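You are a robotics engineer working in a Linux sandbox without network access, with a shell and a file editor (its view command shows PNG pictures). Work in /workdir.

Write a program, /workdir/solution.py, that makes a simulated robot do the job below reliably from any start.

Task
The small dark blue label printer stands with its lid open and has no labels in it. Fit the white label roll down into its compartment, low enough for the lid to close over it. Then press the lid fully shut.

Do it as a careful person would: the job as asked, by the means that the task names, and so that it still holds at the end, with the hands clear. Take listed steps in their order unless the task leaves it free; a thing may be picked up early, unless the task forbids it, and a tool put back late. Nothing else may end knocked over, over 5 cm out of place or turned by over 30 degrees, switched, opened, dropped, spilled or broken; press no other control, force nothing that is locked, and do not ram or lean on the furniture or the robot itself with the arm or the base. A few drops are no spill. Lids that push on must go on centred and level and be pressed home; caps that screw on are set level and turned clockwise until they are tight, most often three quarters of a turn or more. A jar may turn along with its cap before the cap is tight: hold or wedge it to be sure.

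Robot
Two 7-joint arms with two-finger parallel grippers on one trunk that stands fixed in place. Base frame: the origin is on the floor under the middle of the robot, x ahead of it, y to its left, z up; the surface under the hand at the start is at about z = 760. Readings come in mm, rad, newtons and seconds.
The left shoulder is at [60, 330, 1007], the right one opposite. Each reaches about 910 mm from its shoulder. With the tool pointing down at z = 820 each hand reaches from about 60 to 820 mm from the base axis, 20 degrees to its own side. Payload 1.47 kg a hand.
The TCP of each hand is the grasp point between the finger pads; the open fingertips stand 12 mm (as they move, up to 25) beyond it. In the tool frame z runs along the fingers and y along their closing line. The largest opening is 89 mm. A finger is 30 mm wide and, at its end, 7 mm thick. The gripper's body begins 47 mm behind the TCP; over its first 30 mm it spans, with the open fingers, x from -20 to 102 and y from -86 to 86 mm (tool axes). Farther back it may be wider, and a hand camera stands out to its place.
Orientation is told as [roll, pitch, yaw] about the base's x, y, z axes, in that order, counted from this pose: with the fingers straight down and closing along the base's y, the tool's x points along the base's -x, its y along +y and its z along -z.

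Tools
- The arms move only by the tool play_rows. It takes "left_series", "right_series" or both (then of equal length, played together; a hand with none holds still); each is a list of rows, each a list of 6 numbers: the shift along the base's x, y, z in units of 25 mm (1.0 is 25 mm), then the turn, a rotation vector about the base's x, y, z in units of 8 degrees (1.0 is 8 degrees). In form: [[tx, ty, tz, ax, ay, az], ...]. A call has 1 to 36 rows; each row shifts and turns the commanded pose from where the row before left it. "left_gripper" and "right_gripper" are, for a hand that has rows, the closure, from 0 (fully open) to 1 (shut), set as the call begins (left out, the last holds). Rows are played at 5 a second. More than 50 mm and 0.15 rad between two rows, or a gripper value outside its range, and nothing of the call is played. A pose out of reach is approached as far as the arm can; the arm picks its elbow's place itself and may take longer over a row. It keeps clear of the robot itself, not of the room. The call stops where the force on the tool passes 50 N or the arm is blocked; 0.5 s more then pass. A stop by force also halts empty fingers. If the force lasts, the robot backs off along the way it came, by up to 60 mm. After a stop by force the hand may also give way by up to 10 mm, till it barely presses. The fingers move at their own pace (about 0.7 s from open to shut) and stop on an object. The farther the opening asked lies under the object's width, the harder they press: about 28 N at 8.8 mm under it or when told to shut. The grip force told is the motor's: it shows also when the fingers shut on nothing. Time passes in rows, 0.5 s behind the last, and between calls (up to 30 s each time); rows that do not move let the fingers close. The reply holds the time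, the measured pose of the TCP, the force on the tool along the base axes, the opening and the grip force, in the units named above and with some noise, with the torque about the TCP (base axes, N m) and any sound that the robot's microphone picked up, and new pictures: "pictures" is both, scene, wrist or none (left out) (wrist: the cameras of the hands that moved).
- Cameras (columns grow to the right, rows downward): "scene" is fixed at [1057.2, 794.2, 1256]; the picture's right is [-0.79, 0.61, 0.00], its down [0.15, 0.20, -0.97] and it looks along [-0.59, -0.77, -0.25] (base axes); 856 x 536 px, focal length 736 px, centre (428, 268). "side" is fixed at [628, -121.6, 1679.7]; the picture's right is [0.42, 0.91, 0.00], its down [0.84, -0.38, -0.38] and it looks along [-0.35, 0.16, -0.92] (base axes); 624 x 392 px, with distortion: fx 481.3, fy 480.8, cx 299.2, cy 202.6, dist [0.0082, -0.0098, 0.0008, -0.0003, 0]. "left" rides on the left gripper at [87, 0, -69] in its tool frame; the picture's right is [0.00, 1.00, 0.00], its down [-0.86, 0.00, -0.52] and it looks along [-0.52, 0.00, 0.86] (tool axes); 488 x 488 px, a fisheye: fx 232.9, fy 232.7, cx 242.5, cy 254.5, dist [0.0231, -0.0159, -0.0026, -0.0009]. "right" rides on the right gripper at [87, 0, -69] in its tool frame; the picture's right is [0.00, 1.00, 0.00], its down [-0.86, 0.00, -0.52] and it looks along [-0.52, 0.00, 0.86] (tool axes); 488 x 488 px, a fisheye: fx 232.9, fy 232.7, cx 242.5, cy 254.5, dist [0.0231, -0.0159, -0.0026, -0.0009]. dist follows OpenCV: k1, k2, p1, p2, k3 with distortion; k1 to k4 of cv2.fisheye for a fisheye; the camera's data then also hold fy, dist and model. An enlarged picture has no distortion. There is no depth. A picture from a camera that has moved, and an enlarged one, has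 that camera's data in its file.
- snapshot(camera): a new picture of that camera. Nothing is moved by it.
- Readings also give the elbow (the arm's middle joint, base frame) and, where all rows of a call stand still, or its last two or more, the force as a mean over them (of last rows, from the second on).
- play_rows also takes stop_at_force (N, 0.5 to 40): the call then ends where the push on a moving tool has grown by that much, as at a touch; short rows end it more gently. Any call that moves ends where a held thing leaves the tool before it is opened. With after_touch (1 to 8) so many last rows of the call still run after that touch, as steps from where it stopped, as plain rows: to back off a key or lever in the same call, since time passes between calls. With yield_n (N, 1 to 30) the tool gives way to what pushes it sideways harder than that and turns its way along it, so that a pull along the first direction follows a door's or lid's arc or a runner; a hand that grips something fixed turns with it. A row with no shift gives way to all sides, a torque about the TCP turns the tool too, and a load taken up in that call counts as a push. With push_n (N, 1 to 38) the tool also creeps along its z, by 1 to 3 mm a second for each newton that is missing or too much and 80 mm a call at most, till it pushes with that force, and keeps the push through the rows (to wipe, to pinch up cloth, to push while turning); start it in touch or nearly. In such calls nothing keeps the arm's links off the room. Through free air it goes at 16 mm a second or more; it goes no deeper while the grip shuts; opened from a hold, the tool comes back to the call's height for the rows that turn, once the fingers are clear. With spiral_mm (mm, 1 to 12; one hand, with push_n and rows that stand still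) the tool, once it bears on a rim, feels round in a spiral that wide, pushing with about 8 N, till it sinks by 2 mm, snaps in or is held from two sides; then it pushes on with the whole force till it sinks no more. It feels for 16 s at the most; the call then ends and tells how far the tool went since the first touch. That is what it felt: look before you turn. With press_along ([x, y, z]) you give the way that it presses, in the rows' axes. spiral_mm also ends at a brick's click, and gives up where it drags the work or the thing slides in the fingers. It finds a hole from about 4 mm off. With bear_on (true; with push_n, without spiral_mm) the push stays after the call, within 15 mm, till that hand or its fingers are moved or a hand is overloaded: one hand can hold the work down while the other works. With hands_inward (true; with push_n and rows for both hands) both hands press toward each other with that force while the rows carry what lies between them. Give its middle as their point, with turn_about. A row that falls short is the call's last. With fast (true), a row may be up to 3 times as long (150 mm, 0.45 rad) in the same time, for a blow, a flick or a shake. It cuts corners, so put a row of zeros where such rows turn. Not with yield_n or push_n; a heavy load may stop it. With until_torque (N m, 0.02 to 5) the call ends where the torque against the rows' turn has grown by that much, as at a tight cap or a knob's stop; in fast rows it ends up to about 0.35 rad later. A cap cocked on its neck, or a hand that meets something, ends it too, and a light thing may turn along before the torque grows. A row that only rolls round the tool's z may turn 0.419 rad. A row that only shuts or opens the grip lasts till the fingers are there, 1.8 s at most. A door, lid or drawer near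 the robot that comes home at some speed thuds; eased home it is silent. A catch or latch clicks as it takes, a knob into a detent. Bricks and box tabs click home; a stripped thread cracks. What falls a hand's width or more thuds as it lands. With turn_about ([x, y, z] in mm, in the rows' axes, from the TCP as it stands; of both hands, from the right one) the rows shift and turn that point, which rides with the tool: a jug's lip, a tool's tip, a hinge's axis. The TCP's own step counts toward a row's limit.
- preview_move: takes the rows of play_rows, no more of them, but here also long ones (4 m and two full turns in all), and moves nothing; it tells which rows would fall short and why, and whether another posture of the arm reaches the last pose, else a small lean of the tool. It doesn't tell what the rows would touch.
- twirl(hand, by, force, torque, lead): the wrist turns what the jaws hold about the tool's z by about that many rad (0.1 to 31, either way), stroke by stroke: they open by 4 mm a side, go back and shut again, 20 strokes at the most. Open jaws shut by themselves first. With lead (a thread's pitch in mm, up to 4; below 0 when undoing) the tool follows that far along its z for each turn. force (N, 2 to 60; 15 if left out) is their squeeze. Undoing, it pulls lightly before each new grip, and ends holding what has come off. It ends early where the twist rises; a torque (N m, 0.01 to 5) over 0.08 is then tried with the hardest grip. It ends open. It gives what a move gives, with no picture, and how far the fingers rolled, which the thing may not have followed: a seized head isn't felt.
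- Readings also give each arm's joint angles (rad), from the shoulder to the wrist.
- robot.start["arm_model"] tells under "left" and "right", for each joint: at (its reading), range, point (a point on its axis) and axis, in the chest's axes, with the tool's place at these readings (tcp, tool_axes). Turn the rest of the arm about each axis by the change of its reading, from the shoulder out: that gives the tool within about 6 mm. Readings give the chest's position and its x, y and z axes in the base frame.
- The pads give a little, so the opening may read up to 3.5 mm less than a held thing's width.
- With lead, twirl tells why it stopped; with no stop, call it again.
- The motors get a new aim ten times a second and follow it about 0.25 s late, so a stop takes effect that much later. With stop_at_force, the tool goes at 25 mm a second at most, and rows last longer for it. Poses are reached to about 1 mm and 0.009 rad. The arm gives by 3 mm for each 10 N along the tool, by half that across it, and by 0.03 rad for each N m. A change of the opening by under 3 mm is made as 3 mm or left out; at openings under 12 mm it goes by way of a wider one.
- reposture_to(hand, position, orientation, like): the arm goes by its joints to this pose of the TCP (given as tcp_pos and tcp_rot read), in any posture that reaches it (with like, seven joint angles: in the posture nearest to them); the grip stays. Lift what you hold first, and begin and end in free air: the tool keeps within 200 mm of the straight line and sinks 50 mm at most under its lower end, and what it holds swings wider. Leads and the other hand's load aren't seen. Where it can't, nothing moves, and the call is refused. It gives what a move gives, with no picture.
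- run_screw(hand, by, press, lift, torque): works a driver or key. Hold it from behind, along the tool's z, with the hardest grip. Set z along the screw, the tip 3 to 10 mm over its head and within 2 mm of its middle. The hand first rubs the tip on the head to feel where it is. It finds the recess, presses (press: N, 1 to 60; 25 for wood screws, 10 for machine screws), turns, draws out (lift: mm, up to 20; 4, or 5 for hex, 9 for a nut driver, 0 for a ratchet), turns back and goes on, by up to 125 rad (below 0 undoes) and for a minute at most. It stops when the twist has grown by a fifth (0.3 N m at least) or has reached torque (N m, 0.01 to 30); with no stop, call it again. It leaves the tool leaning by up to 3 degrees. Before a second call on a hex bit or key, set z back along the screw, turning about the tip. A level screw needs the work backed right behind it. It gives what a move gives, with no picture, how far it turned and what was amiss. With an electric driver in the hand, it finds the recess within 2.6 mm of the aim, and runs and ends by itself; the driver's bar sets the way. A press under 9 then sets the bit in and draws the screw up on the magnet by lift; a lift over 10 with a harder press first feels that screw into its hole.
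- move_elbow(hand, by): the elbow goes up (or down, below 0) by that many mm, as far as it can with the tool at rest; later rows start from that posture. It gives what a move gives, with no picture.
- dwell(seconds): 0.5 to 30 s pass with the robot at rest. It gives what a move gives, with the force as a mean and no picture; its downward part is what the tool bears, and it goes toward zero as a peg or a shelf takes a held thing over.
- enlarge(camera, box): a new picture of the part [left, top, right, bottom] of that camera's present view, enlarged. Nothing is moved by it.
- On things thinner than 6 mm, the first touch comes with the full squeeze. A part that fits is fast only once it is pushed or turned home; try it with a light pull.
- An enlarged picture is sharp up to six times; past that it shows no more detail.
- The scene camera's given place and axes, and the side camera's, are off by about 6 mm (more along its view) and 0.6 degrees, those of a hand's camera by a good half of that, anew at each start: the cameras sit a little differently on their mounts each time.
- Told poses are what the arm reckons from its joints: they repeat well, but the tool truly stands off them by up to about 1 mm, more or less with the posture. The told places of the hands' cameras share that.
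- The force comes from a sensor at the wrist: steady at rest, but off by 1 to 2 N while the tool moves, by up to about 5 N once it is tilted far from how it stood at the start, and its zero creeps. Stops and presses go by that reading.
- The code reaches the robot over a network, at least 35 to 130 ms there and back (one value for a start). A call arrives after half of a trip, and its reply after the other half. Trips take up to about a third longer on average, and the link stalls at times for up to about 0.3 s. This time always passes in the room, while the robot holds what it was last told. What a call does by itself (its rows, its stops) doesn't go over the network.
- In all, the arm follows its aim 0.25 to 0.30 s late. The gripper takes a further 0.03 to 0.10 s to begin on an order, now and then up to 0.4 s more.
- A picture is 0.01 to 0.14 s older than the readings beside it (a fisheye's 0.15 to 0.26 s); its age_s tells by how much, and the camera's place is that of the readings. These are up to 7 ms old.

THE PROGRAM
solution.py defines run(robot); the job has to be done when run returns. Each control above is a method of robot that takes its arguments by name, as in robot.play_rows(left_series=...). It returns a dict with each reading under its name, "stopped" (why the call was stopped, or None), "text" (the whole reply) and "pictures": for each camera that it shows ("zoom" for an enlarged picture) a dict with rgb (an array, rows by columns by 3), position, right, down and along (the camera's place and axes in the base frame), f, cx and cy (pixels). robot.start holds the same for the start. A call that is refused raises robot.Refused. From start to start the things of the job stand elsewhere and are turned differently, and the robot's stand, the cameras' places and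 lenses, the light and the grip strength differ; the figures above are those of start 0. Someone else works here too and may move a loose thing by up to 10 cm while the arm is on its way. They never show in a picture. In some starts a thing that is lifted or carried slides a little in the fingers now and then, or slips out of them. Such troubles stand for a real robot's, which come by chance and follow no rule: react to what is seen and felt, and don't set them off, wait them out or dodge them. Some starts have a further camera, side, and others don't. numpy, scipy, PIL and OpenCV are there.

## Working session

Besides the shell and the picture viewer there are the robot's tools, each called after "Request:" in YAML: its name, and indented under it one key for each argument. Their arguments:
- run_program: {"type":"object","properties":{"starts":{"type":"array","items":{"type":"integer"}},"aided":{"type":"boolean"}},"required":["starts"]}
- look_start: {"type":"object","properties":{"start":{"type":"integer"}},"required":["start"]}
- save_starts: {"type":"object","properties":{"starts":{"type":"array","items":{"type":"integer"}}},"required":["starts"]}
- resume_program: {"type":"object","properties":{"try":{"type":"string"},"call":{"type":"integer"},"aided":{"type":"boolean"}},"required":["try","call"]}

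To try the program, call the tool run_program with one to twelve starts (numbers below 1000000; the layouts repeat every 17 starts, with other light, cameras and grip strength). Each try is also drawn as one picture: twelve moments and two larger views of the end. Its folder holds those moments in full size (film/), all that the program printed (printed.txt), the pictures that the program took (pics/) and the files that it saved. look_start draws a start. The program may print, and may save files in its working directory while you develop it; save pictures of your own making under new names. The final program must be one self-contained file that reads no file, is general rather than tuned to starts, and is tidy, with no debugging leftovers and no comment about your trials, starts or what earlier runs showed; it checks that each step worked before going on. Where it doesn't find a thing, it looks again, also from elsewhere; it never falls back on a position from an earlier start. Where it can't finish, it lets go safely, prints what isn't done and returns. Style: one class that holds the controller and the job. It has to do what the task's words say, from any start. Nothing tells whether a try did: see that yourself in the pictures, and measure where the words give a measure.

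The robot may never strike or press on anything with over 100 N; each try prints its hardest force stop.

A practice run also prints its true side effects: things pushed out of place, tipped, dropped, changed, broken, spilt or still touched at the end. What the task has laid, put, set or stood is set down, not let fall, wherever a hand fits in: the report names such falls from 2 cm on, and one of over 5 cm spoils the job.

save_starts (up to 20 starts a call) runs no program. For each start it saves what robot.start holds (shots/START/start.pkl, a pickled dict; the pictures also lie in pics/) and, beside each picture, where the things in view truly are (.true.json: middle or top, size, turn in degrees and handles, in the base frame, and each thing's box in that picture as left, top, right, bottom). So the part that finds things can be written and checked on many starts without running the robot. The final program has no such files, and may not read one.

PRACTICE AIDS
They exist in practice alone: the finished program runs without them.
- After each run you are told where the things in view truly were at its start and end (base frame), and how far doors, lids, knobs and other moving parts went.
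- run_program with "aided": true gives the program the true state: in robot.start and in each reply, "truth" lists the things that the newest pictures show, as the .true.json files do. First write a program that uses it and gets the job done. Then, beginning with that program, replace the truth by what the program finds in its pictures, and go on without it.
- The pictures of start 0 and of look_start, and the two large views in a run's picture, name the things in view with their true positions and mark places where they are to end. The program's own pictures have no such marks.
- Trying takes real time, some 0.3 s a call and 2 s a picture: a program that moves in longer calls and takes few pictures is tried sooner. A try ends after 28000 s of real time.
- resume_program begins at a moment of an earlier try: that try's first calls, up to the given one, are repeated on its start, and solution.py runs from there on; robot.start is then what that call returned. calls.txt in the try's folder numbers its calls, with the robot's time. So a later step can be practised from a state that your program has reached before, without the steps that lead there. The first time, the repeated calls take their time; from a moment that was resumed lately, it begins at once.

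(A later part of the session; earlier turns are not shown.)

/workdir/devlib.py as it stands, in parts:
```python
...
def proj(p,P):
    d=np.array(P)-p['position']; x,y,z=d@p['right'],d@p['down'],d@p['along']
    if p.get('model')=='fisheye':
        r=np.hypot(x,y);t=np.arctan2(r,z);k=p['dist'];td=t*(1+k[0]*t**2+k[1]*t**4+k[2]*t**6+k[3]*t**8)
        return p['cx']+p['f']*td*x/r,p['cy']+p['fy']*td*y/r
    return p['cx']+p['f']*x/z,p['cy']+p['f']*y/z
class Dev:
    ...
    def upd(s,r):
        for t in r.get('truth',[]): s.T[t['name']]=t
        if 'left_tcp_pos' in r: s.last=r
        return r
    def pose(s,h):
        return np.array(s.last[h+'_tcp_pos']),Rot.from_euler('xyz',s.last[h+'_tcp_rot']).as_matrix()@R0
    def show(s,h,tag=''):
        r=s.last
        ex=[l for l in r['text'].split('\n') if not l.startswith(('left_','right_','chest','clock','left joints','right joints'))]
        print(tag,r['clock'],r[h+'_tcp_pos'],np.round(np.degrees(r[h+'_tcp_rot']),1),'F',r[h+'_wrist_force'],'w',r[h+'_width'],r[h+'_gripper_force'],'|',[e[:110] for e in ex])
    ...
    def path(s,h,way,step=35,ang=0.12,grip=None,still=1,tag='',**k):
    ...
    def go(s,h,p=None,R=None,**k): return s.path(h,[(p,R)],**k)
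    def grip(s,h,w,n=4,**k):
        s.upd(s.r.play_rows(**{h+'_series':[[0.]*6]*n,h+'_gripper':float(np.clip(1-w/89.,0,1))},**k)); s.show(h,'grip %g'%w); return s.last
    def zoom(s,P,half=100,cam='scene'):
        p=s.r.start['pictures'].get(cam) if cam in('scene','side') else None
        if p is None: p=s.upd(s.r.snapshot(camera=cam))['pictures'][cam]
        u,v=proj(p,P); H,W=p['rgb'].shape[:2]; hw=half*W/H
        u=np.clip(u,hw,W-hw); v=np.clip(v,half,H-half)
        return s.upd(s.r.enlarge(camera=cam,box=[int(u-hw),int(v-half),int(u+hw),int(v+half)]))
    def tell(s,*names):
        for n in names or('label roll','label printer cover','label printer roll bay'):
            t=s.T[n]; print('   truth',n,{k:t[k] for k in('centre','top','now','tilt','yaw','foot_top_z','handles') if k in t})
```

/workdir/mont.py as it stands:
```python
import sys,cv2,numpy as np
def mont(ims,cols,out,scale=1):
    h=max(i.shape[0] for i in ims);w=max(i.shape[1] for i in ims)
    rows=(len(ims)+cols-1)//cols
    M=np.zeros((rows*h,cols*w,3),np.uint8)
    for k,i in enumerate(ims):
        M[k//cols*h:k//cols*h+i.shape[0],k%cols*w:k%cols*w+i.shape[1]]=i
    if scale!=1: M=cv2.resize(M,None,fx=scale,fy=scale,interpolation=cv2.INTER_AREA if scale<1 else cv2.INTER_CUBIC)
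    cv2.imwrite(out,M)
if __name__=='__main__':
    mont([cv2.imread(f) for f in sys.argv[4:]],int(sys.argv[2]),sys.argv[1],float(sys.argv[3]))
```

```bash
cd /workdir; python3 - <<'E'
import pickle
for i in range(17):
    s=pickle.load(open(f'shots/{i}/start.pkl','rb')); print(i,s['left_joint angles'],s['right_joint angles'])
E
cat >> devlib.py <<'E'
def aim(heading,tilt):
    a,g=np.radians([heading,tilt]); h=np.array([np.cos(a),np.sin(a),0]); up=np.array([0,0,1.])
    z=np.sin(g)*h-np.cos(g)*up; x=np.cos(g)*h+np.sin(g)*up
    return np.c_[x,np.cross(z,x),z]
def split(R):
    z=R[:,2]; ax=np.cross([0,0,-1.],z); n=np.linalg.norm(ax)
    sw=ax/n*np.arctan2(n,-z[2]) if n>1e-9 else np.zeros(3)
    x=Rot.from_rotvec(-sw).apply(R[:,0]); return sw,np.arctan2(x[1],x[0])
def swing(d,h,q,Q,**k):
    p,R=d.pose(h); sh=np.array([60,330 if h=='left' else -330])
    def un(p,R):
        sw,t=split(R); w=p-247*R[:,2]; az=np.arctan2(w[1]-sh[1],w[0]-sh[0]); return sw,t,az
    s0,t0,a0=un(p,R); s1,t1,a1=un(np.array(q),Q)
    j7=d.last[h+'_joint angles'][6]*(1 if h=='left' else -1)
    t0+=2*np.pi*np.round((a0+j7-t0)/2/np.pi); t1+=2*np.pi*np.round((a1-t1)/2/np.pi)
    n=int(np.ceil(max(np.linalg.norm(q-p)/35,(abs(t1-t0)+np.linalg.norm(s1-s0))/0.14,1)))
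    way=[(p+(q-p)*u,Rot.from_rotvec(s0+(s1-s0)*u).as_matrix()@aim(np.degrees(t0+(t1-t0)*u),0)) for u in np.arange(1,n+1)/n]
    r=d.path(h,way,step=49,ang=0.149,**k); print('    joints',r[h+'_joint angles']); return r
E
cat > exp.py <<'E'
def run(robot):
    np.set_printoptions(suppress=True)
    d=Dev(robot); h='left'
    bay=np.array(d.T['label printer roll bay']['top']); roll=np.array(d.T['label roll']['centre'])
    swing(d,'right',np.array([300,-330,1150.]),aim(140,0))
    for hd,off in ((180,[150,0,260]),(-90,[40,120,230]),(0,[0,0,250])):
        swing(d,h,bay+off,aim(hd,0),still=2)
        d.zoom(bay+[40,0,40],100,cam=h)
    roll=np.array(d.T['label roll']['centre'])
    hd=np.degrees(np.arctan2(roll[1]-330,roll[0]-60))-30
    R=aim(hd,45); G=np.array([roll[0],roll[1],788.5+8]); p=G-18*R[:,2]
    swing(d,h,p+[0,0,200],R); d.go(h,p+[0,0,70],R,still=2)
    d.zoom(roll+[0,0,28],70,cam=h); d.tell('label roll')
    d.go(h,p,R,step=5,stop_at_force=6,grip=76,pictures='wrist')
    d.zoom(roll+[0,0,60],110)
    d.grip(h,0); d.zoom(roll+[0,0,28],90,cam=h); d.tell('label roll')
    d.go(h,p+[0,0,90],R)
    Q=Rot.from_euler('y',10,degrees=True).as_matrix()@aim(90,-30)
    Gp=bay+[-1,3,32.7]; q=Gp-18*Q[:,2]
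    swing(d,h,q+[20,60,90],Q)
    d.go(h,q+[10,0,70],Q,still=2,pictures='both'); d.tell()
    d.zoom(q+[0,0,50],120,cam=h); d.zoom(bay+[0,0,110],110)
    d.go(h,q+[0,0,40],Q,step=10,stop_at_force=4)
    d.go(h,q+[0,0,-10],Q,step=3,stop_at_force=3,pictures='both',tag='down to %s'%q); d.tell()
    d.zoom(bay+[0,0,80],80)
    d.grip(h,53,pictures='both'); d.tell()
    d.go(h,q+[8,10,60],Q,step=8,pictures='both'); d.tell()
    swing(d,h,bay+[40,100,230],aim(-90,0),still=2); d.zoom(bay+[0,0,40],80,cam=h); d.tell()
    piv=np.array(d.T['label printer cover']['pivot']); R=aim(-90,0)
    d.go(h,piv+[-75,0,180],R,grip=0); d.go(h,piv+[-70,0,125],R)
    way=[(piv+[104*np.cos(a),0,25+104*np.sin(a)],R) for a in np.radians([120,105,90,75,60,45,35,25])]
    for w in way: d.go(h,*w,step=6,stop_at_force=10,pictures='scene'); d.tell('label printer cover')
    d.go(h,piv+[100,0,30],R,step=2,stop_at_force=4,pictures='scene'); d.tell()
    for f in (5,10,15,25):
        d.upd(robot.play_rows(left_series=[[0]*6]*6,push_n=f,pictures='scene')); d.show(h,'push %d'%f); d.tell('label printer cover')
    d.go(h,piv+[100,0,120],R,pictures='scene'); d.tell()
    d.go(h,piv+[100,0,120],R)
    d.go(h,piv+[100,0,60],R);d.go(h,piv+[100,0,30],R,step=2,stop_at_force=2,pictures='scene'); d.tell()
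    d.go(h,piv+[100,100,190],R,pictures='scene',grip=89); d.zoom(bay+[0,0,40],80,cam=h); d.zoom(bay+[0,0,60],60)
E
cat devlib.py exp.py > solution.py
```

```text
0 [0.836, -0.319, -0.197, 1.819, -0.061, 1.635, -2.496] [1.082, -0.496, -0.405, 2.019, -0.188, 1.583, -2.424]
1 [0.84, -0.38, -0.211, 2.023, -0.079, 1.491, -2.492] [0.974, -0.332, -0.3, 1.836, -0.098, 1.623, -2.459]
2 [-0.476, 0.143, -0.23, 1.506, 0.033, 1.496, 2.435] [1.206, -0.508, -0.48, 1.958, -0.227, 1.639, -2.379]
3 [0.747, -0.405, -0.161, 1.894, -0.059, 1.644, -2.545] [1.325, -0.709, -0.717, 2.075, -0.443, 1.634, -2.431]
4 [-0.468, 0.133, -0.255, 1.613, 0.033, 1.401, 2.416] [1.068, -0.401, -0.38, 1.864, -0.147, 1.649, -2.44]
5 [1.216, -0.466, -0.49, 1.967, -0.213, 1.592, -2.375] [1.227, -0.421, -0.485, 1.77, -0.194, 1.745, -2.398]
6 [1.189, -0.6, -0.469, 2.016, -0.26, 1.669, -2.375] [1.141, -0.38, -0.429, 1.752, -0.157, 1.737, -2.429]
7 [0.846, -0.419, -0.23, 1.976, -0.093, 1.576, -2.506] [0.984, -0.386, -0.319, 1.972, -0.119, 1.538, -2.45]
8 [1.098, -0.52, -0.405, 1.857, -0.201, 1.766, -2.438] [0.993, -0.421, -0.33, 1.881, -0.134, 1.658, -2.466]
9 [1.499, -0.508, -0.805, 1.756, -0.363, 1.742, -2.443] [0.99, -0.503, -0.351, 2.084, -0.166, 1.534, -2.456]
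10 [1.012, -0.377, -0.339, 1.864, -0.122, 1.635, -2.454] [0.986, -0.384, -0.321, 1.988, -0.119, 1.52, -2.449]
11 [1.094, -0.463, -0.407, 1.958, -0.178, 1.614, -2.423] [1.229, -0.417, -0.487, 1.751, -0.194, 1.759, -2.4]
12 [1.218, -0.524, -0.496, 2.019, -0.241, 1.588, -2.365] [1.227, -0.449, -0.482, 1.785, -0.206, 1.756, -2.395]
13 [1.204, -0.459, -0.476, 1.904, -0.204, 1.648, -2.386] [1.014, -0.447, -0.354, 2.046, -0.15, 1.517, -2.445]
14 [1.168, -0.358, -0.445, 1.717, -0.154, 1.749, -2.421] [1.196, -0.539, -0.48, 2.021, -0.241, 1.609, -2.375]
15 [0.911, -0.337, -0.251, 1.937, -0.084, 1.531, -2.466] [1.117, -0.621, -0.429, 2.047, -0.246, 1.67, -2.407]
16 [1.04, -0.497, -0.379, 2.033, -0.178, 1.574, -2.44] [0.984, -0.363, -0.318, 1.998, -0.112, 1.489, -2.445]
```

Request:
run_program:
  starts: [13]
  aided: true

```text
start 13: the program ran to its end; ended at 88 s after 56 calls; force stops 0; side effects: none; picture: runs/007_start13/film.png
truly, at the start (base frame, mm): label roll middle [695.0, 151.0, 788.0], turned 2.0 degrees; label printer roll bay top [513.0, -80.0, 775.0], turned 90.0 degrees; label printer cover middle [427.0, -80.0, 887.0], turned to 105.0 degrees (shut 0.0, open 105.0); card scanner plug middle [395.0, -260.0, 805.0], turned 90.0 degrees; label printer plug middle [395.0, 60.0, 805.0], turned 90.0 degrees; label printer middle [598.0, -80.0, 795.0], turned 90.0 degrees; label printer print key middle [598.0, -65.0, 823.0], slid to -0.0 (shut 0.0, open 2.0); label printer cord middle [431.0, 5.0, 768.0]; copier plug middle [395.0, -430.0, 805.0], turned 90.0 degrees; tablet dock middle [530.0, 300.0, 787.0], turned 90.0 degrees; tablet dock contact pins middle [510.0, 300.0, 774.0], slid to -0.0 (shut 0.0, open 3.0); tablet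 dock plug middle [395.0, 430.0, 805.0], turned 90.0 degrees; card scanner cord middle [637.0, -252.0, 764.0]
truly, at the end (base frame, mm): label roll middle [507.0, -80.0, 799.0], turned 178.0 degrees; label printer roll bay top [514.0, -80.0, 775.0], turned 90.0 degrees; label printer cover middle [513.0, -80.0, 842.0], turned to -0.0 degrees (shut 0.0, open 105.0); label printer print key middle [599.0, -65.0, 823.0], slid to -0.0 (shut 0.0, open 2.0); label printer middle [598.0, -80.0, 795.0], turned 90.0 degrees; label printer plug middle [395.0, 60.0, 805.0], turned 90.0 degrees; label printer cord middle [432.0, 5.0, 768.0]; card scanner plug middle [395.0, -260.0, 805.0], turned 90.0 degrees; tablet dock middle [530.0, 300.0, 787.0], turned 90.0 degrees; copier plug middle [395.0, -430.0, 805.0], turned 90.0 degrees; tablet dock contact pins middle [510.0, 300.0, 774.0], slid to -0.0 (shut 0.0, open 3.0); card scanner cord middle [637.0, -252.0, 764.0]; expired licence middle [870.0, 100.0, 760.0], turned 85.0 degrees; banded bundle of forms middle [150.0, -720.0, 992.0], turned 90.0 degrees
truly, parts that move: label printer cover turns from 0 (shut) to 105 (open) degrees: 105 at the start, -0 to 105 on the way, -0 at the end; label printer print key slides from 0 (shut) to 2 (open) mm: -0 at the start, -0 to -0 on the way, -0 at the end; tablet dock contact pins slides from 0 (shut) to 3 (open) mm: -0 at the start, -0 to -0 on the way, -0 at the end; card scanner scan key slides from 0 (shut) to 2 (open) mm: -0 at the start, -0 to -0 on the way, -0 at the end
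r cover {'centre': [508.0, -80.0, 858.0], 'now': 16.0, 'handles': [[572.0, -80.0, 875.0]]}
 71.5 [552.4, -79.7, 874.4] [-0.1 -0.2 90.2] F [0.6, -0.3, 0.5] w 0.0 22.4 | ['heard: click', 'stopped in row 17 (left hand): the force on the tool changed by as much as was asked; the commanded pose now l']
   truth label roll {'centre': [507.0, -80.0, 799.0], 'tilt': 90, 'yaw': 178.0, 'foot_top_z': [765.0, 833.0]}
   truth label printer cover {'centre': [513.0, -80.0, 842.0], 'now': -0.0, 'handles': [[580.0, -80.0, 840.0]]}
   truth label printer roll bay {'top': [514.0, -80.0, 775.0], 'yaw': 90.0}
push 5 73.5 [552.0, -79.7, 874.0] [-0.4 -0.2 90.2] F [0.8, 1.1, 4.2] w 0.0 23.0 | []
   truth label printer cover {'centre': [513.0, -80.0, 842.0], 'now': -0.0, 'handles': [[580.0, -80.0, 840.0]]}
push 10 75.3 [552.6, -80.1, 873.4] [-0.5  0.  90.2] F [-1.0, 1.5, 9.3] w 0.0 23.1 | []
   truth label printer cover {'centre': [513.0, -80.0, 842.0], 'now': -0.0, 'handles': [[580.0, -80.0, 840.0]]}
push 15 77.2 [553.5, -80.3, 873.2] [-0.6  0.1 90.2] F [-3.1, 3.3, 15.5] w 0.0 22.4 | []
   truth label printer cover {'centre': [513.0, -80.0, 842.0], 'now': -0.0, 'handles': [[580.0, -80.0, 840.0]]}
push 25 79.1 [554.7, -81.0, 872.5] [-0.9  0.2 90.3] F [-4.7, 5.3, 25.7] w 0.0 22.9 | []
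   truth label printer cover {'centre': [513.0, -80.0, 842.0], 'now': -0.0, 'handles': [[580.0, -80.0, 840.0]]}
 80.6 [549.8, -78.9, 932.2] [ 0.5 -0.1 90.1] F [0.0, 0.1, -0.2] w 0.0 22.6 | []
   truth label roll {'centre': [507.0, -80.0, 799.0], 'tilt': 90, 'yaw': 178.0, 'foot_top_z': [765.0, 833.0]}
   truth label printer cover {'centre': [513.0, -80.0, 842.0], 'now': -0.0, 'handles': [[580.0, -80.0, 840.0]]}
   truth label printer roll bay {'top': [514.0, -80.0, 775.0], 'yaw': 90.0}
 81.6 [553.2, -79.7, 951.9] [ 0.1 -0.3 90.1] F [0.2, 0.0, -0.2] w 0.0 23.0 | []
 82.9 [552.9, -79.9, 892.3] [-0.1  0.2 89.7] F [0.1, 0.0, 0.0] w 0.0 22.7 | []
 85.9 [552.8, -79.9, 874.1] [-0.1  0.1 90.2] F [0.6, 0.1, 0.6] w 0.0 22.8 | ['stopped in row 12 (left hand): the force on the tool changed by as much as was asked; the commanded pose now l']
   truth label roll {'centre': [507.0, -80.0, 799.0], 'tilt': 90, 'yaw': 178.0, 'foot_top_z': [765.0, 833.0]}
   truth label printer cover {'centre': [513.0, -80.0, 842.0], 'now': -0.0, 'handles': [[580.0, -80.0, 840.0]]}
   truth label printer roll bay {'top': [514.0, -80.0, 775.0], 'yaw': 90.0}
 88.0 [552.8, 20.6, 1022.2] [ 0.1 -0.2 90. ] F [0.3, -0.2, -0.3] w 88.8 0.1 | []
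```

```bash
cd /workdir; cut -c1-170 runs/007_start13/printed.txt | sed 's/label printer//; s/stopped in row.*/STOP/; s/, .handles.*//' ; ls runs/007_start13/pics | grep zoom.png | tr '\n' ' '
```

```text
 2.1 [299.3, -330.5, 1150.2] [  0.1   0.3 -39.9] F [-0.2, -0.2, 0.2] w 88.8 0.1 | []
    joints [0.679, -0.826, -0.342, 2.117, -0.251, 1.812, -2.065]
 4.9 [602.1, -33.9, 1057.0] [-0.2  0.1  0.1] F [0.6, -0.1, -0.3] w 88.8 0.0 | ['left hand out of reach, approached as far as the arm can: row 10 (row 10: the arm is stret
    joints [0.684, 0.953, -0.49, 0.367, 0.414, 1.857, -2.632]
 8.5 [553.2, 40.9, 1005.7] [ 0.2 -0.3 90. ] F [0.1, -0.1, -0.2] w 88.8 0.0 | []
    joints [1.138, 0.435, -0.78, 1.487, 0.304, 1.351, -1.234]
 12.2 [512.4, -80.1, 1024.6] [  0.    0.3 179.8] F [0.3, -0.2, 0.2] w 88.8 0.0 | []
    joints [1.337, 0.674, -0.981, 1.196, 0.545, 1.529, 0.449]
 15.8 [686.6, 160.0, 1009.5] [ -0.1  44.9 134.3] F [-0.1, -0.1, -0.1] w 88.8 0.1 | []
    joints [0.871, 0.311, -0.773, 1.859, 1.164, 0.682, -1.417]
 17.6 [686.1, 159.5, 878.8] [ -0.1  44.8 134.3] F [0.0, 0.3, 0.1] w 88.8 0.1 | []
   truth label roll {'centre': [695.0, 151.0, 788.0], 'tilt': 0, 'yaw': 2.0, 'foot_top_z': [760.0, 817.0]}
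 21.5 [686.1, 159.7, 808.7] [  0.2  45.3 134.4] F [-0.1, 0.2, 0.0] w 76.0 0.0 | []
grip 0 23.4 [686.0, 159.8, 808.9] [  0.2  45.2 134.5] F [0.0, -0.1, 0.3] w 47.7 27.8 | []
   truth label roll {'centre': [694.0, 151.0, 789.0], 'tilt': 0, 'yaw': 2.0, 'foot_top_z': [760.0, 817.0]}
 25.1 [685.6, 160.6, 899.4] [ -0.2  45.  133.8] F [-0.1, 0.0, -0.8] w 47.7 27.5 | []
 30.7 [533.8, -7.5, 913.1] [-11.5 -29.6 -84.3] F [0.1, -0.1, -1.0] w 47.7 28.0 | []
    joints [1.147, 0.531, -0.869, 1.758, 1.035, 1.234, 1.494]
 32.1 [524.8, -68.3, 892.9] [-11.5 -29.6 -84.4] F [0.1, 0.2, -1.0] w 47.7 28.2 | []
   truth label roll {'centre': [522.0, -85.0, 876.0], 'tilt': 75, 'yaw': 168.0, 'foot_top_z': [837.0, 915.0]}
   truth  cover {'centre': [427.0, -80.0, 887.0], 'now': 105.0
   truth  roll bay {'top': [513.0, -80.0, 775.0], 'yaw': 90.0}
 34.6 [515.3, -67.4, 862.7] [-11.5 -29.6 -83.9] F [0.1, -0.1, -0.9] w 47.7 27.8 | []
down to [514.7069072  -68.         823.05163358] 38.4 [515.2, -67.0, 823.1] [-11.4 -29.5 -84.3] F [-1.0, 0.1, -0.2] w 47.7 27.9 | ['STOP
   truth label roll {'centre': [512.0, -84.0, 806.0], 'tilt': 75, 'yaw': 168.0, 'foot_top_z': [767.0, 845.0]}
   truth  cover {'centre': [427.0, -80.0, 887.0], 'now': 105.0
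   truth  roll bay {'top': [513.0, -80.0, 775.0], 'yaw': 90.0}
grip 53 40.2 [514.5, -68.3, 823.9] [-11.4 -29.1 -84.2] F [-3.2, 0.4, 1.7] w 52.0 0.0 | []
   truth label roll {'centre': [507.0, -80.0, 799.0], 'tilt': 90, 'yaw': 178.0, 'foot_top_z': [765.0, 833.0]}
   truth  cover {'centre': [427.0, -80.0, 887.0], 'now': 105.0
   truth  roll bay {'top': [513.0, -80.0, 775.0], 'yaw': 90.0}
 42.7 [523.6, -57.3, 882.1] [-11.4 -29.6 -84.3] F [0.0, -0.2, 0.0] w 52.5 0.0 | []
   truth label roll {'centre': [507.0, -80.0, 799.0], 'tilt': 90, 'yaw': 178.0, 'foot_top_z': [765.0, 833.0]}
   truth  cover {'centre': [428.0, -80.0, 887.0], 'now': 105.0
   truth  roll bay {'top': [514.0, -80.0, 775.0], 'yaw': 90.0}
 49.2 [552.8, 20.5, 1006.4] [-0.4  0.  89.9] F [0.2, -0.1, 0.0] w 52.5 0.2 | []
    joints [1.054, 0.429, -0.637, 1.449, 0.255, 1.342, -1.169]
   truth label roll {'centre': [507.0, -80.0, 799.0], 'tilt': 90, 'yaw': 178.0, 'foot_top_z': [765.0, 833.0]}
   truth  cover {'centre': [428.0, -80.0, 887.0], 'now': 105.0
   truth  roll bay {'top': [514.0, -80.0, 775.0], 'yaw': 90.0}
 51.4 [378.4, -79.8, 1012.6] [ 0.   0.2 89.9] F [0.5, 0.2, -0.4] w 0.0 22.5 | []
 52.7 [382.7, -79.9, 956.3] [ 0.2 -0.2 90. ] F [0.2, 0.0, 0.1] w 0.0 22.3 | []
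 54.4 [401.3, -80.0, 947.4] [ 0.2 -0.2 90. ] F [-0.1, -0.2, 0.0] w 0.0 22.8 | []
   truth  cover {'centre': [430.0, -80.0, 889.0], 'now': 102.0
 56.3 [426.7, -80.2, 957.1] [-0.5  0.1 89.9] F [-0.5, 0.1, 0.1] w 0.0 22.5 | []
   truth  cover {'centre': [443.0, -80.0, 892.0], 'now': 89.4
 58.3 [452.7, -80.5, 960.5] [ 0.2 -0.2 90. ] F [0.0, -0.2, -0.1] w 0.0 22.3 | []
   truth  cover {'centre': [457.0, -80.0, 893.0], 'now': 76.8
 60.2 [480.0, -80.0, 958.1] [ 0.   0.3 90.4] F [-0.2, 0.1, -0.2] w 0.0 22.4 | []
   truth  cover {'centre': [470.0, -80.0, 890.0], 'now': 64.4
 62.2 [504.5, -79.6, 947.2] [ 0.1 -0.2 89.9] F [-0.3, -0.1, 0.1] w 0.0 22.9 | []
   truth  cover {'centre': [484.0, -80.0, 884.0], 'now': 50.0
 64.2 [526.9, -79.7, 930.8] [ 0.   0.2 89.9] F [-0.1, -0.1, 0.0] w 0.0 22.7 | []
   truth  cover {'centre': [496.0, -80.0, 875.0], 'now': 35.6
 65.9 [537.9, -80.7, 917.0] [ 0.   0.2 89.9] F [-0.1, 0.0, 0.1] w 0.0 22.8 | []
   truth  cover {'centre': [502.0, -80.0, 867.0], 'now': 26.3
 67.5 [547.1, -79.5, 901.0] [ 0.1 -0.2 89.9] F [-0.1, 0.1, 0.1] w 0.0 22.5 | []
   truth  cover {'centre': [508.0, -80.0, 858.0], 'now': 16.0
 71.5 [552.4, -79.7, 874.4] [-0.1 -0.2 90.2] F [0.6, -0.3, 0.5] w 0.0 22.4 | ['heard: click', 'STOP
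   truth label roll {'centre': [507.0, -80.0, 799.0], 'tilt': 90, 'yaw': 178.0, 'foot_top_z': [765.0, 833.0]}
   truth  cover {'centre': [513.0, -80.0, 842.0], 'now': -0.0
   truth  roll bay {'top': [514.0, -80.0, 775.0], 'yaw': 90.0}
push 5 73.5 [552.0, -79.7, 874.0] [-0.4 -0.2 90.2] F [0.8, 1.1, 4.2] w 0.0 23.0 | []
   truth  cover {'centre': [513.0, -80.0, 842.0], 'now': -0.0
push 10 75.3 [552.6, -80.1, 873.4] [-0.5  0.  90.2] F [-1.0, 1.5, 9.3] w 0.0 23.1 | []
   truth  cover {'centre': [513.0, -80.0, 842.0], 'now': -0.0
push 15 77.2 [553.5, -80.3, 873.2] [-0.6  0.1 90.2] F [-3.1, 3.3, 15.5] w 0.0 22.4 | []
   truth  cover {'centre': [513.0, -80.0, 842.0], 'now': -0.0
push 25 79.1 [554.7, -81.0, 872.5] [-0.9  0.2 90.3] F [-4.7, 5.3, 25.7] w 0.0 22.9 | []
   truth  cover {'centre': [513.0, -80.0, 842.0], 'now': -0.0
 80.6 [549.8, -78.9, 932.2] [ 0.5 -0.1 90.1] F [0.0, 0.1, -0.2] w 0.0 22.6 | []
   truth label roll {'centre': [507.0, -80.0, 799.0], 'tilt': 90, 'yaw': 178.0, 'foot_top_z': [765.0, 833.0]}
   truth  cover {'centre': [513.0, -80.0, 842.0], 'now': -0.0
   truth  roll bay {'top': [514.0, -80.0, 775.0], 'yaw': 90.0}
 81.6 [553.2, -79.7, 951.9] [ 0.1 -0.3 90.1] F [0.2, 0.0, -0.2] w 0.0 23.0 | []
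 82.9 [552.9, -79.9, 892.3] [-0.1  0.2 89.7] F [0.1, 0.0, 0.0] w 0.0 22.7 | []
 85.9 [552.8, -79.9, 874.1] [-0.1  0.1 90.2] F [0.6, 0.1, 0.6] w 0.0 22.8 | ['STOP
   truth label roll {'centre': [507.0, -80.0, 799.0], 'tilt': 90, 'yaw': 178.0, 'foot_top_z': [765.0, 833.0]}
   truth  cover {'centre': [513.0, -80.0, 842.0], 'now': -0.0
   truth  roll bay {'top': [514.0, -80.0, 775.0], 'yaw': 90.0}
 88.0 [552.8, 20.6, 1022.2] [ 0.1 -0.2 90. ] F [0.3, -0.2, -0.3] w 88.8 0.1 | []
004_zoom.png 008_zoom.png 012_zoom.png 017_zoom.png 019_zoom.png 023_zoom.png 029_zoom.png 030_zoom.png 033_zoom.png 039_zoom.png 061_zoom.png 062_zoom.png 
```

```bash
cd /workdir/runs/007_start13/pics; python3 /workdir/mont.py /workdir/tmp/a.png 4 1 004_zoom.png 008_zoom.png 012_zoom.png 017_zoom.png 023_zoom.png 029_zoom.png 039_zoom.png 061_zoom.png;  python3 /workdir/mont.py /workdir/tmp/b.png 2 1 019_zoom.png 030_zoom.png 033_zoom.png 062_zoom.png; cat 004_zoom.json 017_zoom.json 023_zoom.json; ls | grep left.png | tr '\n' ' '
```

```text
{"position": [517.9, -34.2, 1126.4], "right": [-0.0022, 1.0, -0.0011], "down": [0.856, 0.0025, 0.517], "along": [0.517, 0.0002, -0.856], "f": 348.0, "cx": 341.9, "cy": 488.6, "age_s": 0.243}{"position": [696.8, 149.6, 989.3], "right": [-0.714, -0.7002, -0.0032], "down": [-0.6797, 0.6942, -0.2368], "along": [0.1681, -0.1669, -0.9715], "f": 707.5, "cx": 242.0, "cy": 37.6, "age_s": 0.249}{"position": [696.8, 150.9, 919.5], "right": [-0.7147, -0.6995, 0.0006], "down": [-0.6786, 0.6931, -0.2433], "along": [0.1696, -0.1743, -0.97], "f": 513.7, "cx": 236.2, "cy": 75.8, "age_s": 0.255}000_left.png 003_left.png 007_left.png 011_left.png 016_left.png 018_left.png 022_left.png 027_left.png 028_left.png 032_left.png 034_left.png 035_left.png 038_left.png 060_left.png 
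```

View /workdir/tmp/a.png

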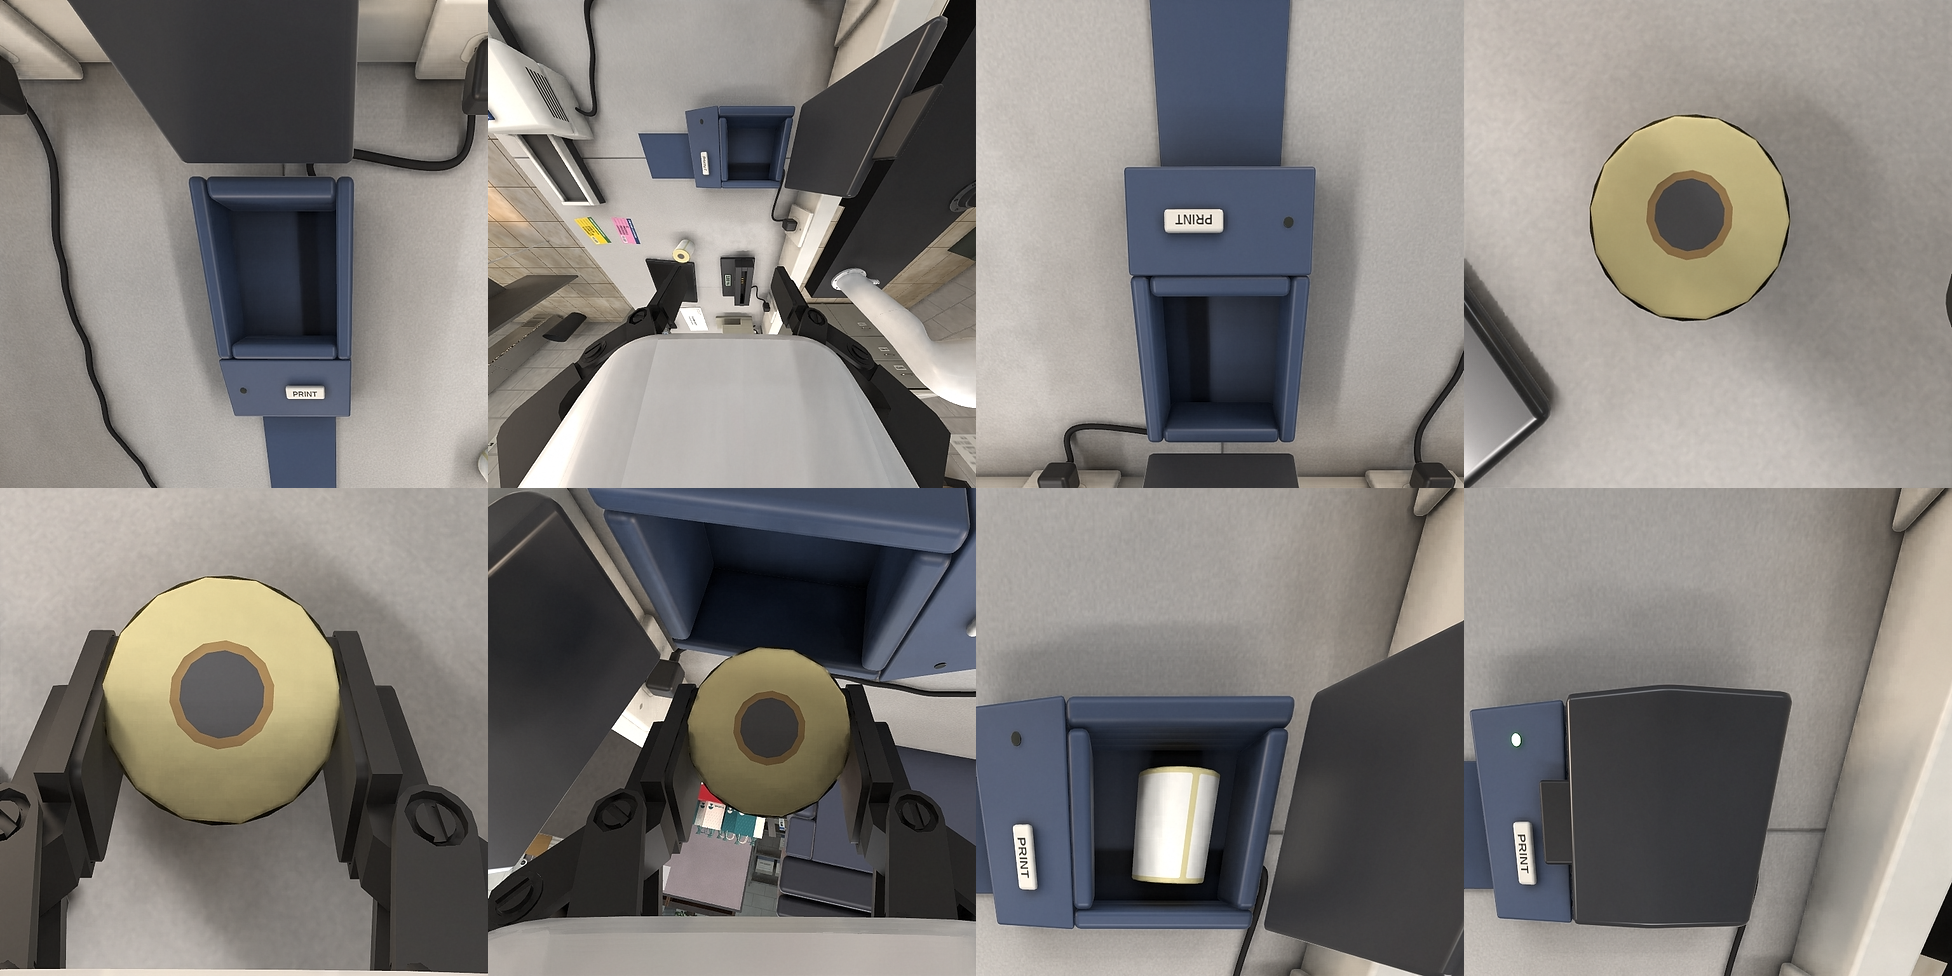

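View /workdir/tmp/b.png

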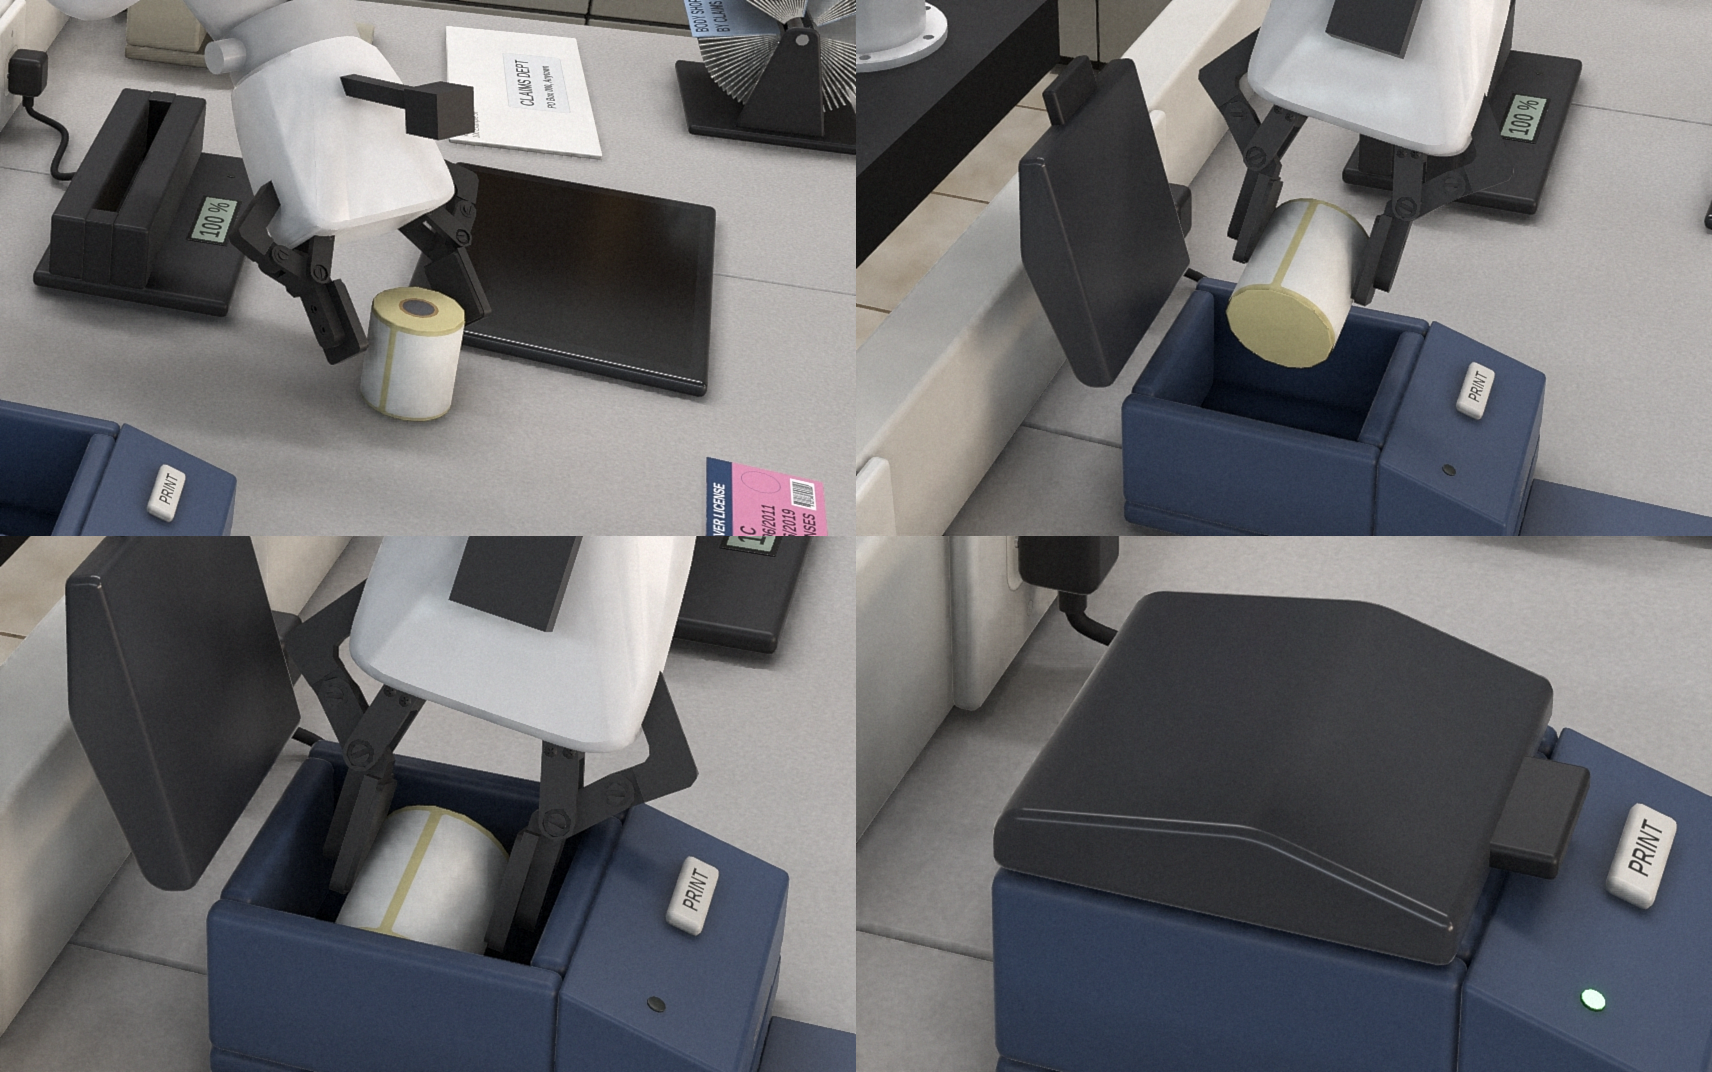

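```bash
cd /workdir; cat > data.py <<'E'
import json,pickle,glob,numpy as np,cv2
def start(i):
    s=pickle.load(open(f'shots/{i}/start.pkl','rb')); T={}
    for f in glob.glob(f'shots/{i}/pics/*.true.json'):
        for t in json.load(open(f))['things']: T[t['name']]=t
    return s,T
def pic(path):
    path=path.replace('.png','').replace('.json','')
    p=json.load(open(path+'.json'))
    for k in('position','right','down','along','dist'):
        if k in p: p[k]=np.array(p[k],float)
    p['rgb']=cv2.imread(path+'.png')[...,::-1].copy(); return p
E
python3 - <<'E'
from data import *
from devlib import proj
from mont import mont
np.set_printoptions(precision=2,suppress=True)
ims=[]
for i in range(17):
    s,T=start(i); roll=np.array(T['label roll']['centre']); bay=np.array(T['label printer roll bay']['top'])
    line=''
    for c in('scene','side','left','right'):
        p=s['pictures'][c]; im=p['rgb']; H,W=im.shape[:2]
        def at(P):
            u,v=proj(p,P); return im[int(v),int(u)].astype(float) if 0<=u<W and 0<=v<H else None
        tb=[at([x,y,760]) for x in range(450,900,20) for y in range(-300,400,20)]; tb=np.array([t for t in tb if t is not None])
        tb=np.median(tb[tb.sum(1)>np.percentile(tb.sum(1),40)],0)
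        u,v=proj(p,roll+[0,0,20]); ims.append(cv2.resize(cv2.getRectSubPix(im[...,::-1].copy(),(70,70),(u,v)),None,fx=2.3,fy=2.3,interpolation=cv2.INTER_CUBIC))
        y=[at(roll+[17*np.cos(a),17*np.sin(a),29]) for a in np.arange(0,6.3,.3)]; y=[t for t in y if t is not None]
        y=np.array(y); 
        if len(y): y=y[np.argsort((y[:,2]+1)/(y[:,1]+1))[len(y)//5]]; 
        else: y=np.ones(3)
        b=at(bay+[90,-20,45]); b=np.ones(3) if b is None else b
        f=lambda c:np.log(c/tb)
        line+=' | %3d %5.2f %5.2f Y %5.2f %5.2f %5.2f B %5.2f %5.2f'%(tb[1],np.log(tb[0]/tb[1]),np.log(tb[2]/tb[1]),f(y)[1],f(y)[0]-f(y)[1],f(y)[2]-f(y)[1],f(b)[0]-f(b)[1],f(b)[2]-f(b)[1])
    print('%2d'%i,line)
mont(ims,12,'tmp/a.png')
E
```

```text
 0  | 168  0.01 -0.09 Y  0.17  0.04 -0.25 B -0.12  0.18 | 152  0.02 -0.10 Y  0.11  0.03 -0.25 B -0.18  0.28 | 159  0.02 -0.09 Y  0.18  0.04 -0.26 B -0.16  0.26 | 160  0.02 -0.11 Y  0.21  0.04 -0.25 B -0.10  0.20
 1  | 164  0.01 -0.05 Y  0.17  0.03 -0.25 B -0.09  0.19 | 146  0.04 -0.05 Y  0.27  0.04 -0.26 B -0.16  0.28 | 147  0.03 -0.06 Y  0.23  0.05 -0.24 B -0.05  0.14 | 157  0.03 -0.04 Y  0.24  0.04 -0.25 B -0.08  0.18
 2  | 167  0.01  0.01 Y -0.57  0.11 -0.25 B -0.09  0.19 | 168 -0.04  0.04 Y  0.21  0.03 -0.26 B -0.17  0.30 | 171  0.03  0.00 Y  0.12  0.05 -0.22 B -0.03  0.00 | 175  0.01 -0.01 Y -1.40 -0.03 -0.02 B -0.07  0.19
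 3  | 160  0.00 -0.03 Y  0.18  0.04 -0.28 B -0.08  0.17 | 149  0.00 -0.03 Y  0.24  0.04 -0.26 B -0.19  0.28 | 156 -0.02 -0.03 Y  0.20  0.04 -0.24 B -0.07  0.15 | 153  0.01 -0.04 Y  0.01  0.06 -0.23 B -0.10  0.25
 4  | 134  0.03 -0.05 Y  0.21  0.04 -0.26 B -0.21  0.31 | 145  0.01 -0.01 Y  0.18  0.04 -0.25 B -0.18  0.29 | 194  0.02 -0.03 Y  0.14  0.04 -0.25 B -0.02  0.03 | 162  0.08 -0.06 Y  0.15  0.04 -0.24 B -0.09  0.20
 5  | 159  0.01 -0.07 Y  0.16  0.04 -0.25 B -0.11  0.21 | 144 -0.04 -0.04 Y  0.22  0.02 -0.28 B -0.12  0.26 | 158  0.00 -0.06 Y  0.21  0.04 -0.25 B  0.03  0.08 | 145 -0.01 -0.06 Y  0.22  0.04 -0.24 B -0.06  0.17
 6  | 145  0.04 -0.07 Y  0.19  0.04 -0.28 B -0.14  0.22 | 155  0.01 -0.07 Y  0.17  0.04 -0.28 B -0.15  0.28 | 159 -0.04 -0.05 Y  0.20  0.03 -0.25 B -0.00  0.09 | 147  0.01 -0.09 Y  0.22  0.03 -0.25 B -0.12  0.24
 7  | 166  0.01 -0.04 Y  0.15  0.04 -0.24 B -0.11  0.18 | 153  0.04 -0.06 Y  0.21  0.02 -0.25 B -0.23  0.30 | 146 -0.01  0.00 Y  0.20  0.03 -0.27 B -0.11  0.19 | 141  0.01 -0.04 Y  0.19  0.04 -0.25 B -0.12  0.22
 8  | 204  0.02 -0.06 Y  0.18  0.02 -0.24 B -0.10  0.18 | 178  0.04 -0.06 Y  0.19  0.03 -0.26 B -0.14  0.24 | 180  0.03 -0.04 Y  0.20  0.02 -0.25 B -0.00  0.08 | 157  0.06 -0.02 Y  0.20  0.04 -0.24 B -0.09  0.20
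 9  | 162 -0.02  0.03 Y  0.18  0.03 -0.25 B -0.10  0.19 | 142  0.01 -0.02 Y  0.21  0.03 -0.26 B -0.16  0.28 | 134  0.02  0.00 Y  0.22  0.04 -0.26 B -0.08  0.15 | 158 -0.03  0.01 Y  0.26  0.04 -0.24 B -0.10  0.23
10  | 133  0.01 -0.06 Y  0.20  0.03 -0.30 B -0.13  0.24 | 153  0.01 -0.08 Y  0.16  0.03 -0.28 B -0.17  0.28 | 138  0.05 -0.11 Y  0.19  0.04 -0.27 B -0.07  0.17 | 154  0.04 -0.08 Y  0.23  0.03 -0.27 B -0.15  0.24
11  | 136  0.03 -0.08 Y  0.19  0.04 -0.27 B -0.11  0.21 | 146  0.04 -0.09 Y  0.19  0.04 -0.26 B -0.18  0.29 | 135  0.04 -0.09 Y  0.21  0.03 -0.25 B -0.05  0.17 | 132  0.05 -0.10 Y  0.25  0.05 -0.26 B -0.05  0.18
12  | 144  0.05 -0.08 Y  0.19  0.04 -0.28 B -0.12  0.18 | 138  0.03 -0.06 Y  0.24  0.04 -0.27 B -0.17  0.27 | 148  0.03 -0.07 Y  0.16  0.07 -0.22 B  0.03 -0.20 | 132  0.09 -0.10 Y -1.30 -0.01 -0.02 B -0.07  0.15
13  | 169  0.02 -0.01 Y  0.19  0.04 -0.25 B -0.13  0.24 | 151  0.08 -0.04 Y  0.21  0.03 -0.26 B -0.15  0.28 | 167  0.03 -0.03 Y  0.23  0.03 -0.24 B -0.01  0.09 | 167  0.05 -0.05 Y -2.03  0.03 -0.10 B -0.07  0.16
14  | 162 -0.01 -0.06 Y  0.21  0.03 -0.27 B -0.09  0.22 | 162 -0.02 -0.08 Y  0.19  0.04 -0.26 B -0.13  0.27 | 156  0.02 -0.07 Y  0.20  0.03 -0.25 B -0.10  0.21 | 177  0.01 -0.06 Y  0.12  0.03 -0.24 B -0.08  0.18
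15  | 160  0.01 -0.02 Y  0.21  0.04 -0.25 B -0.10  0.19 | 189  0.04 -0.04 Y  0.20  0.04 -0.26 B -0.18  0.27 | 175  0.03 -0.05 Y  0.18  0.03 -0.23 B  0.02 -0.06 | 151  0.01  0.01 Y -1.46 -0.01  0.02 B -0.11  0.23
16  | 203  0.05 -0.08 Y  0.20 -0.02 -0.24 B -0.13  0.22 | 162  0.05 -0.06 Y  0.23  0.03 -0.26 B -0.17  0.29 | 182  0.01 -0.04 Y  0.22  0.02 -0.23 B -0.05  0.10 | 173  0.02 -0.07 Y -1.24 -0.02 -0.01 B -0.09  0.17
```

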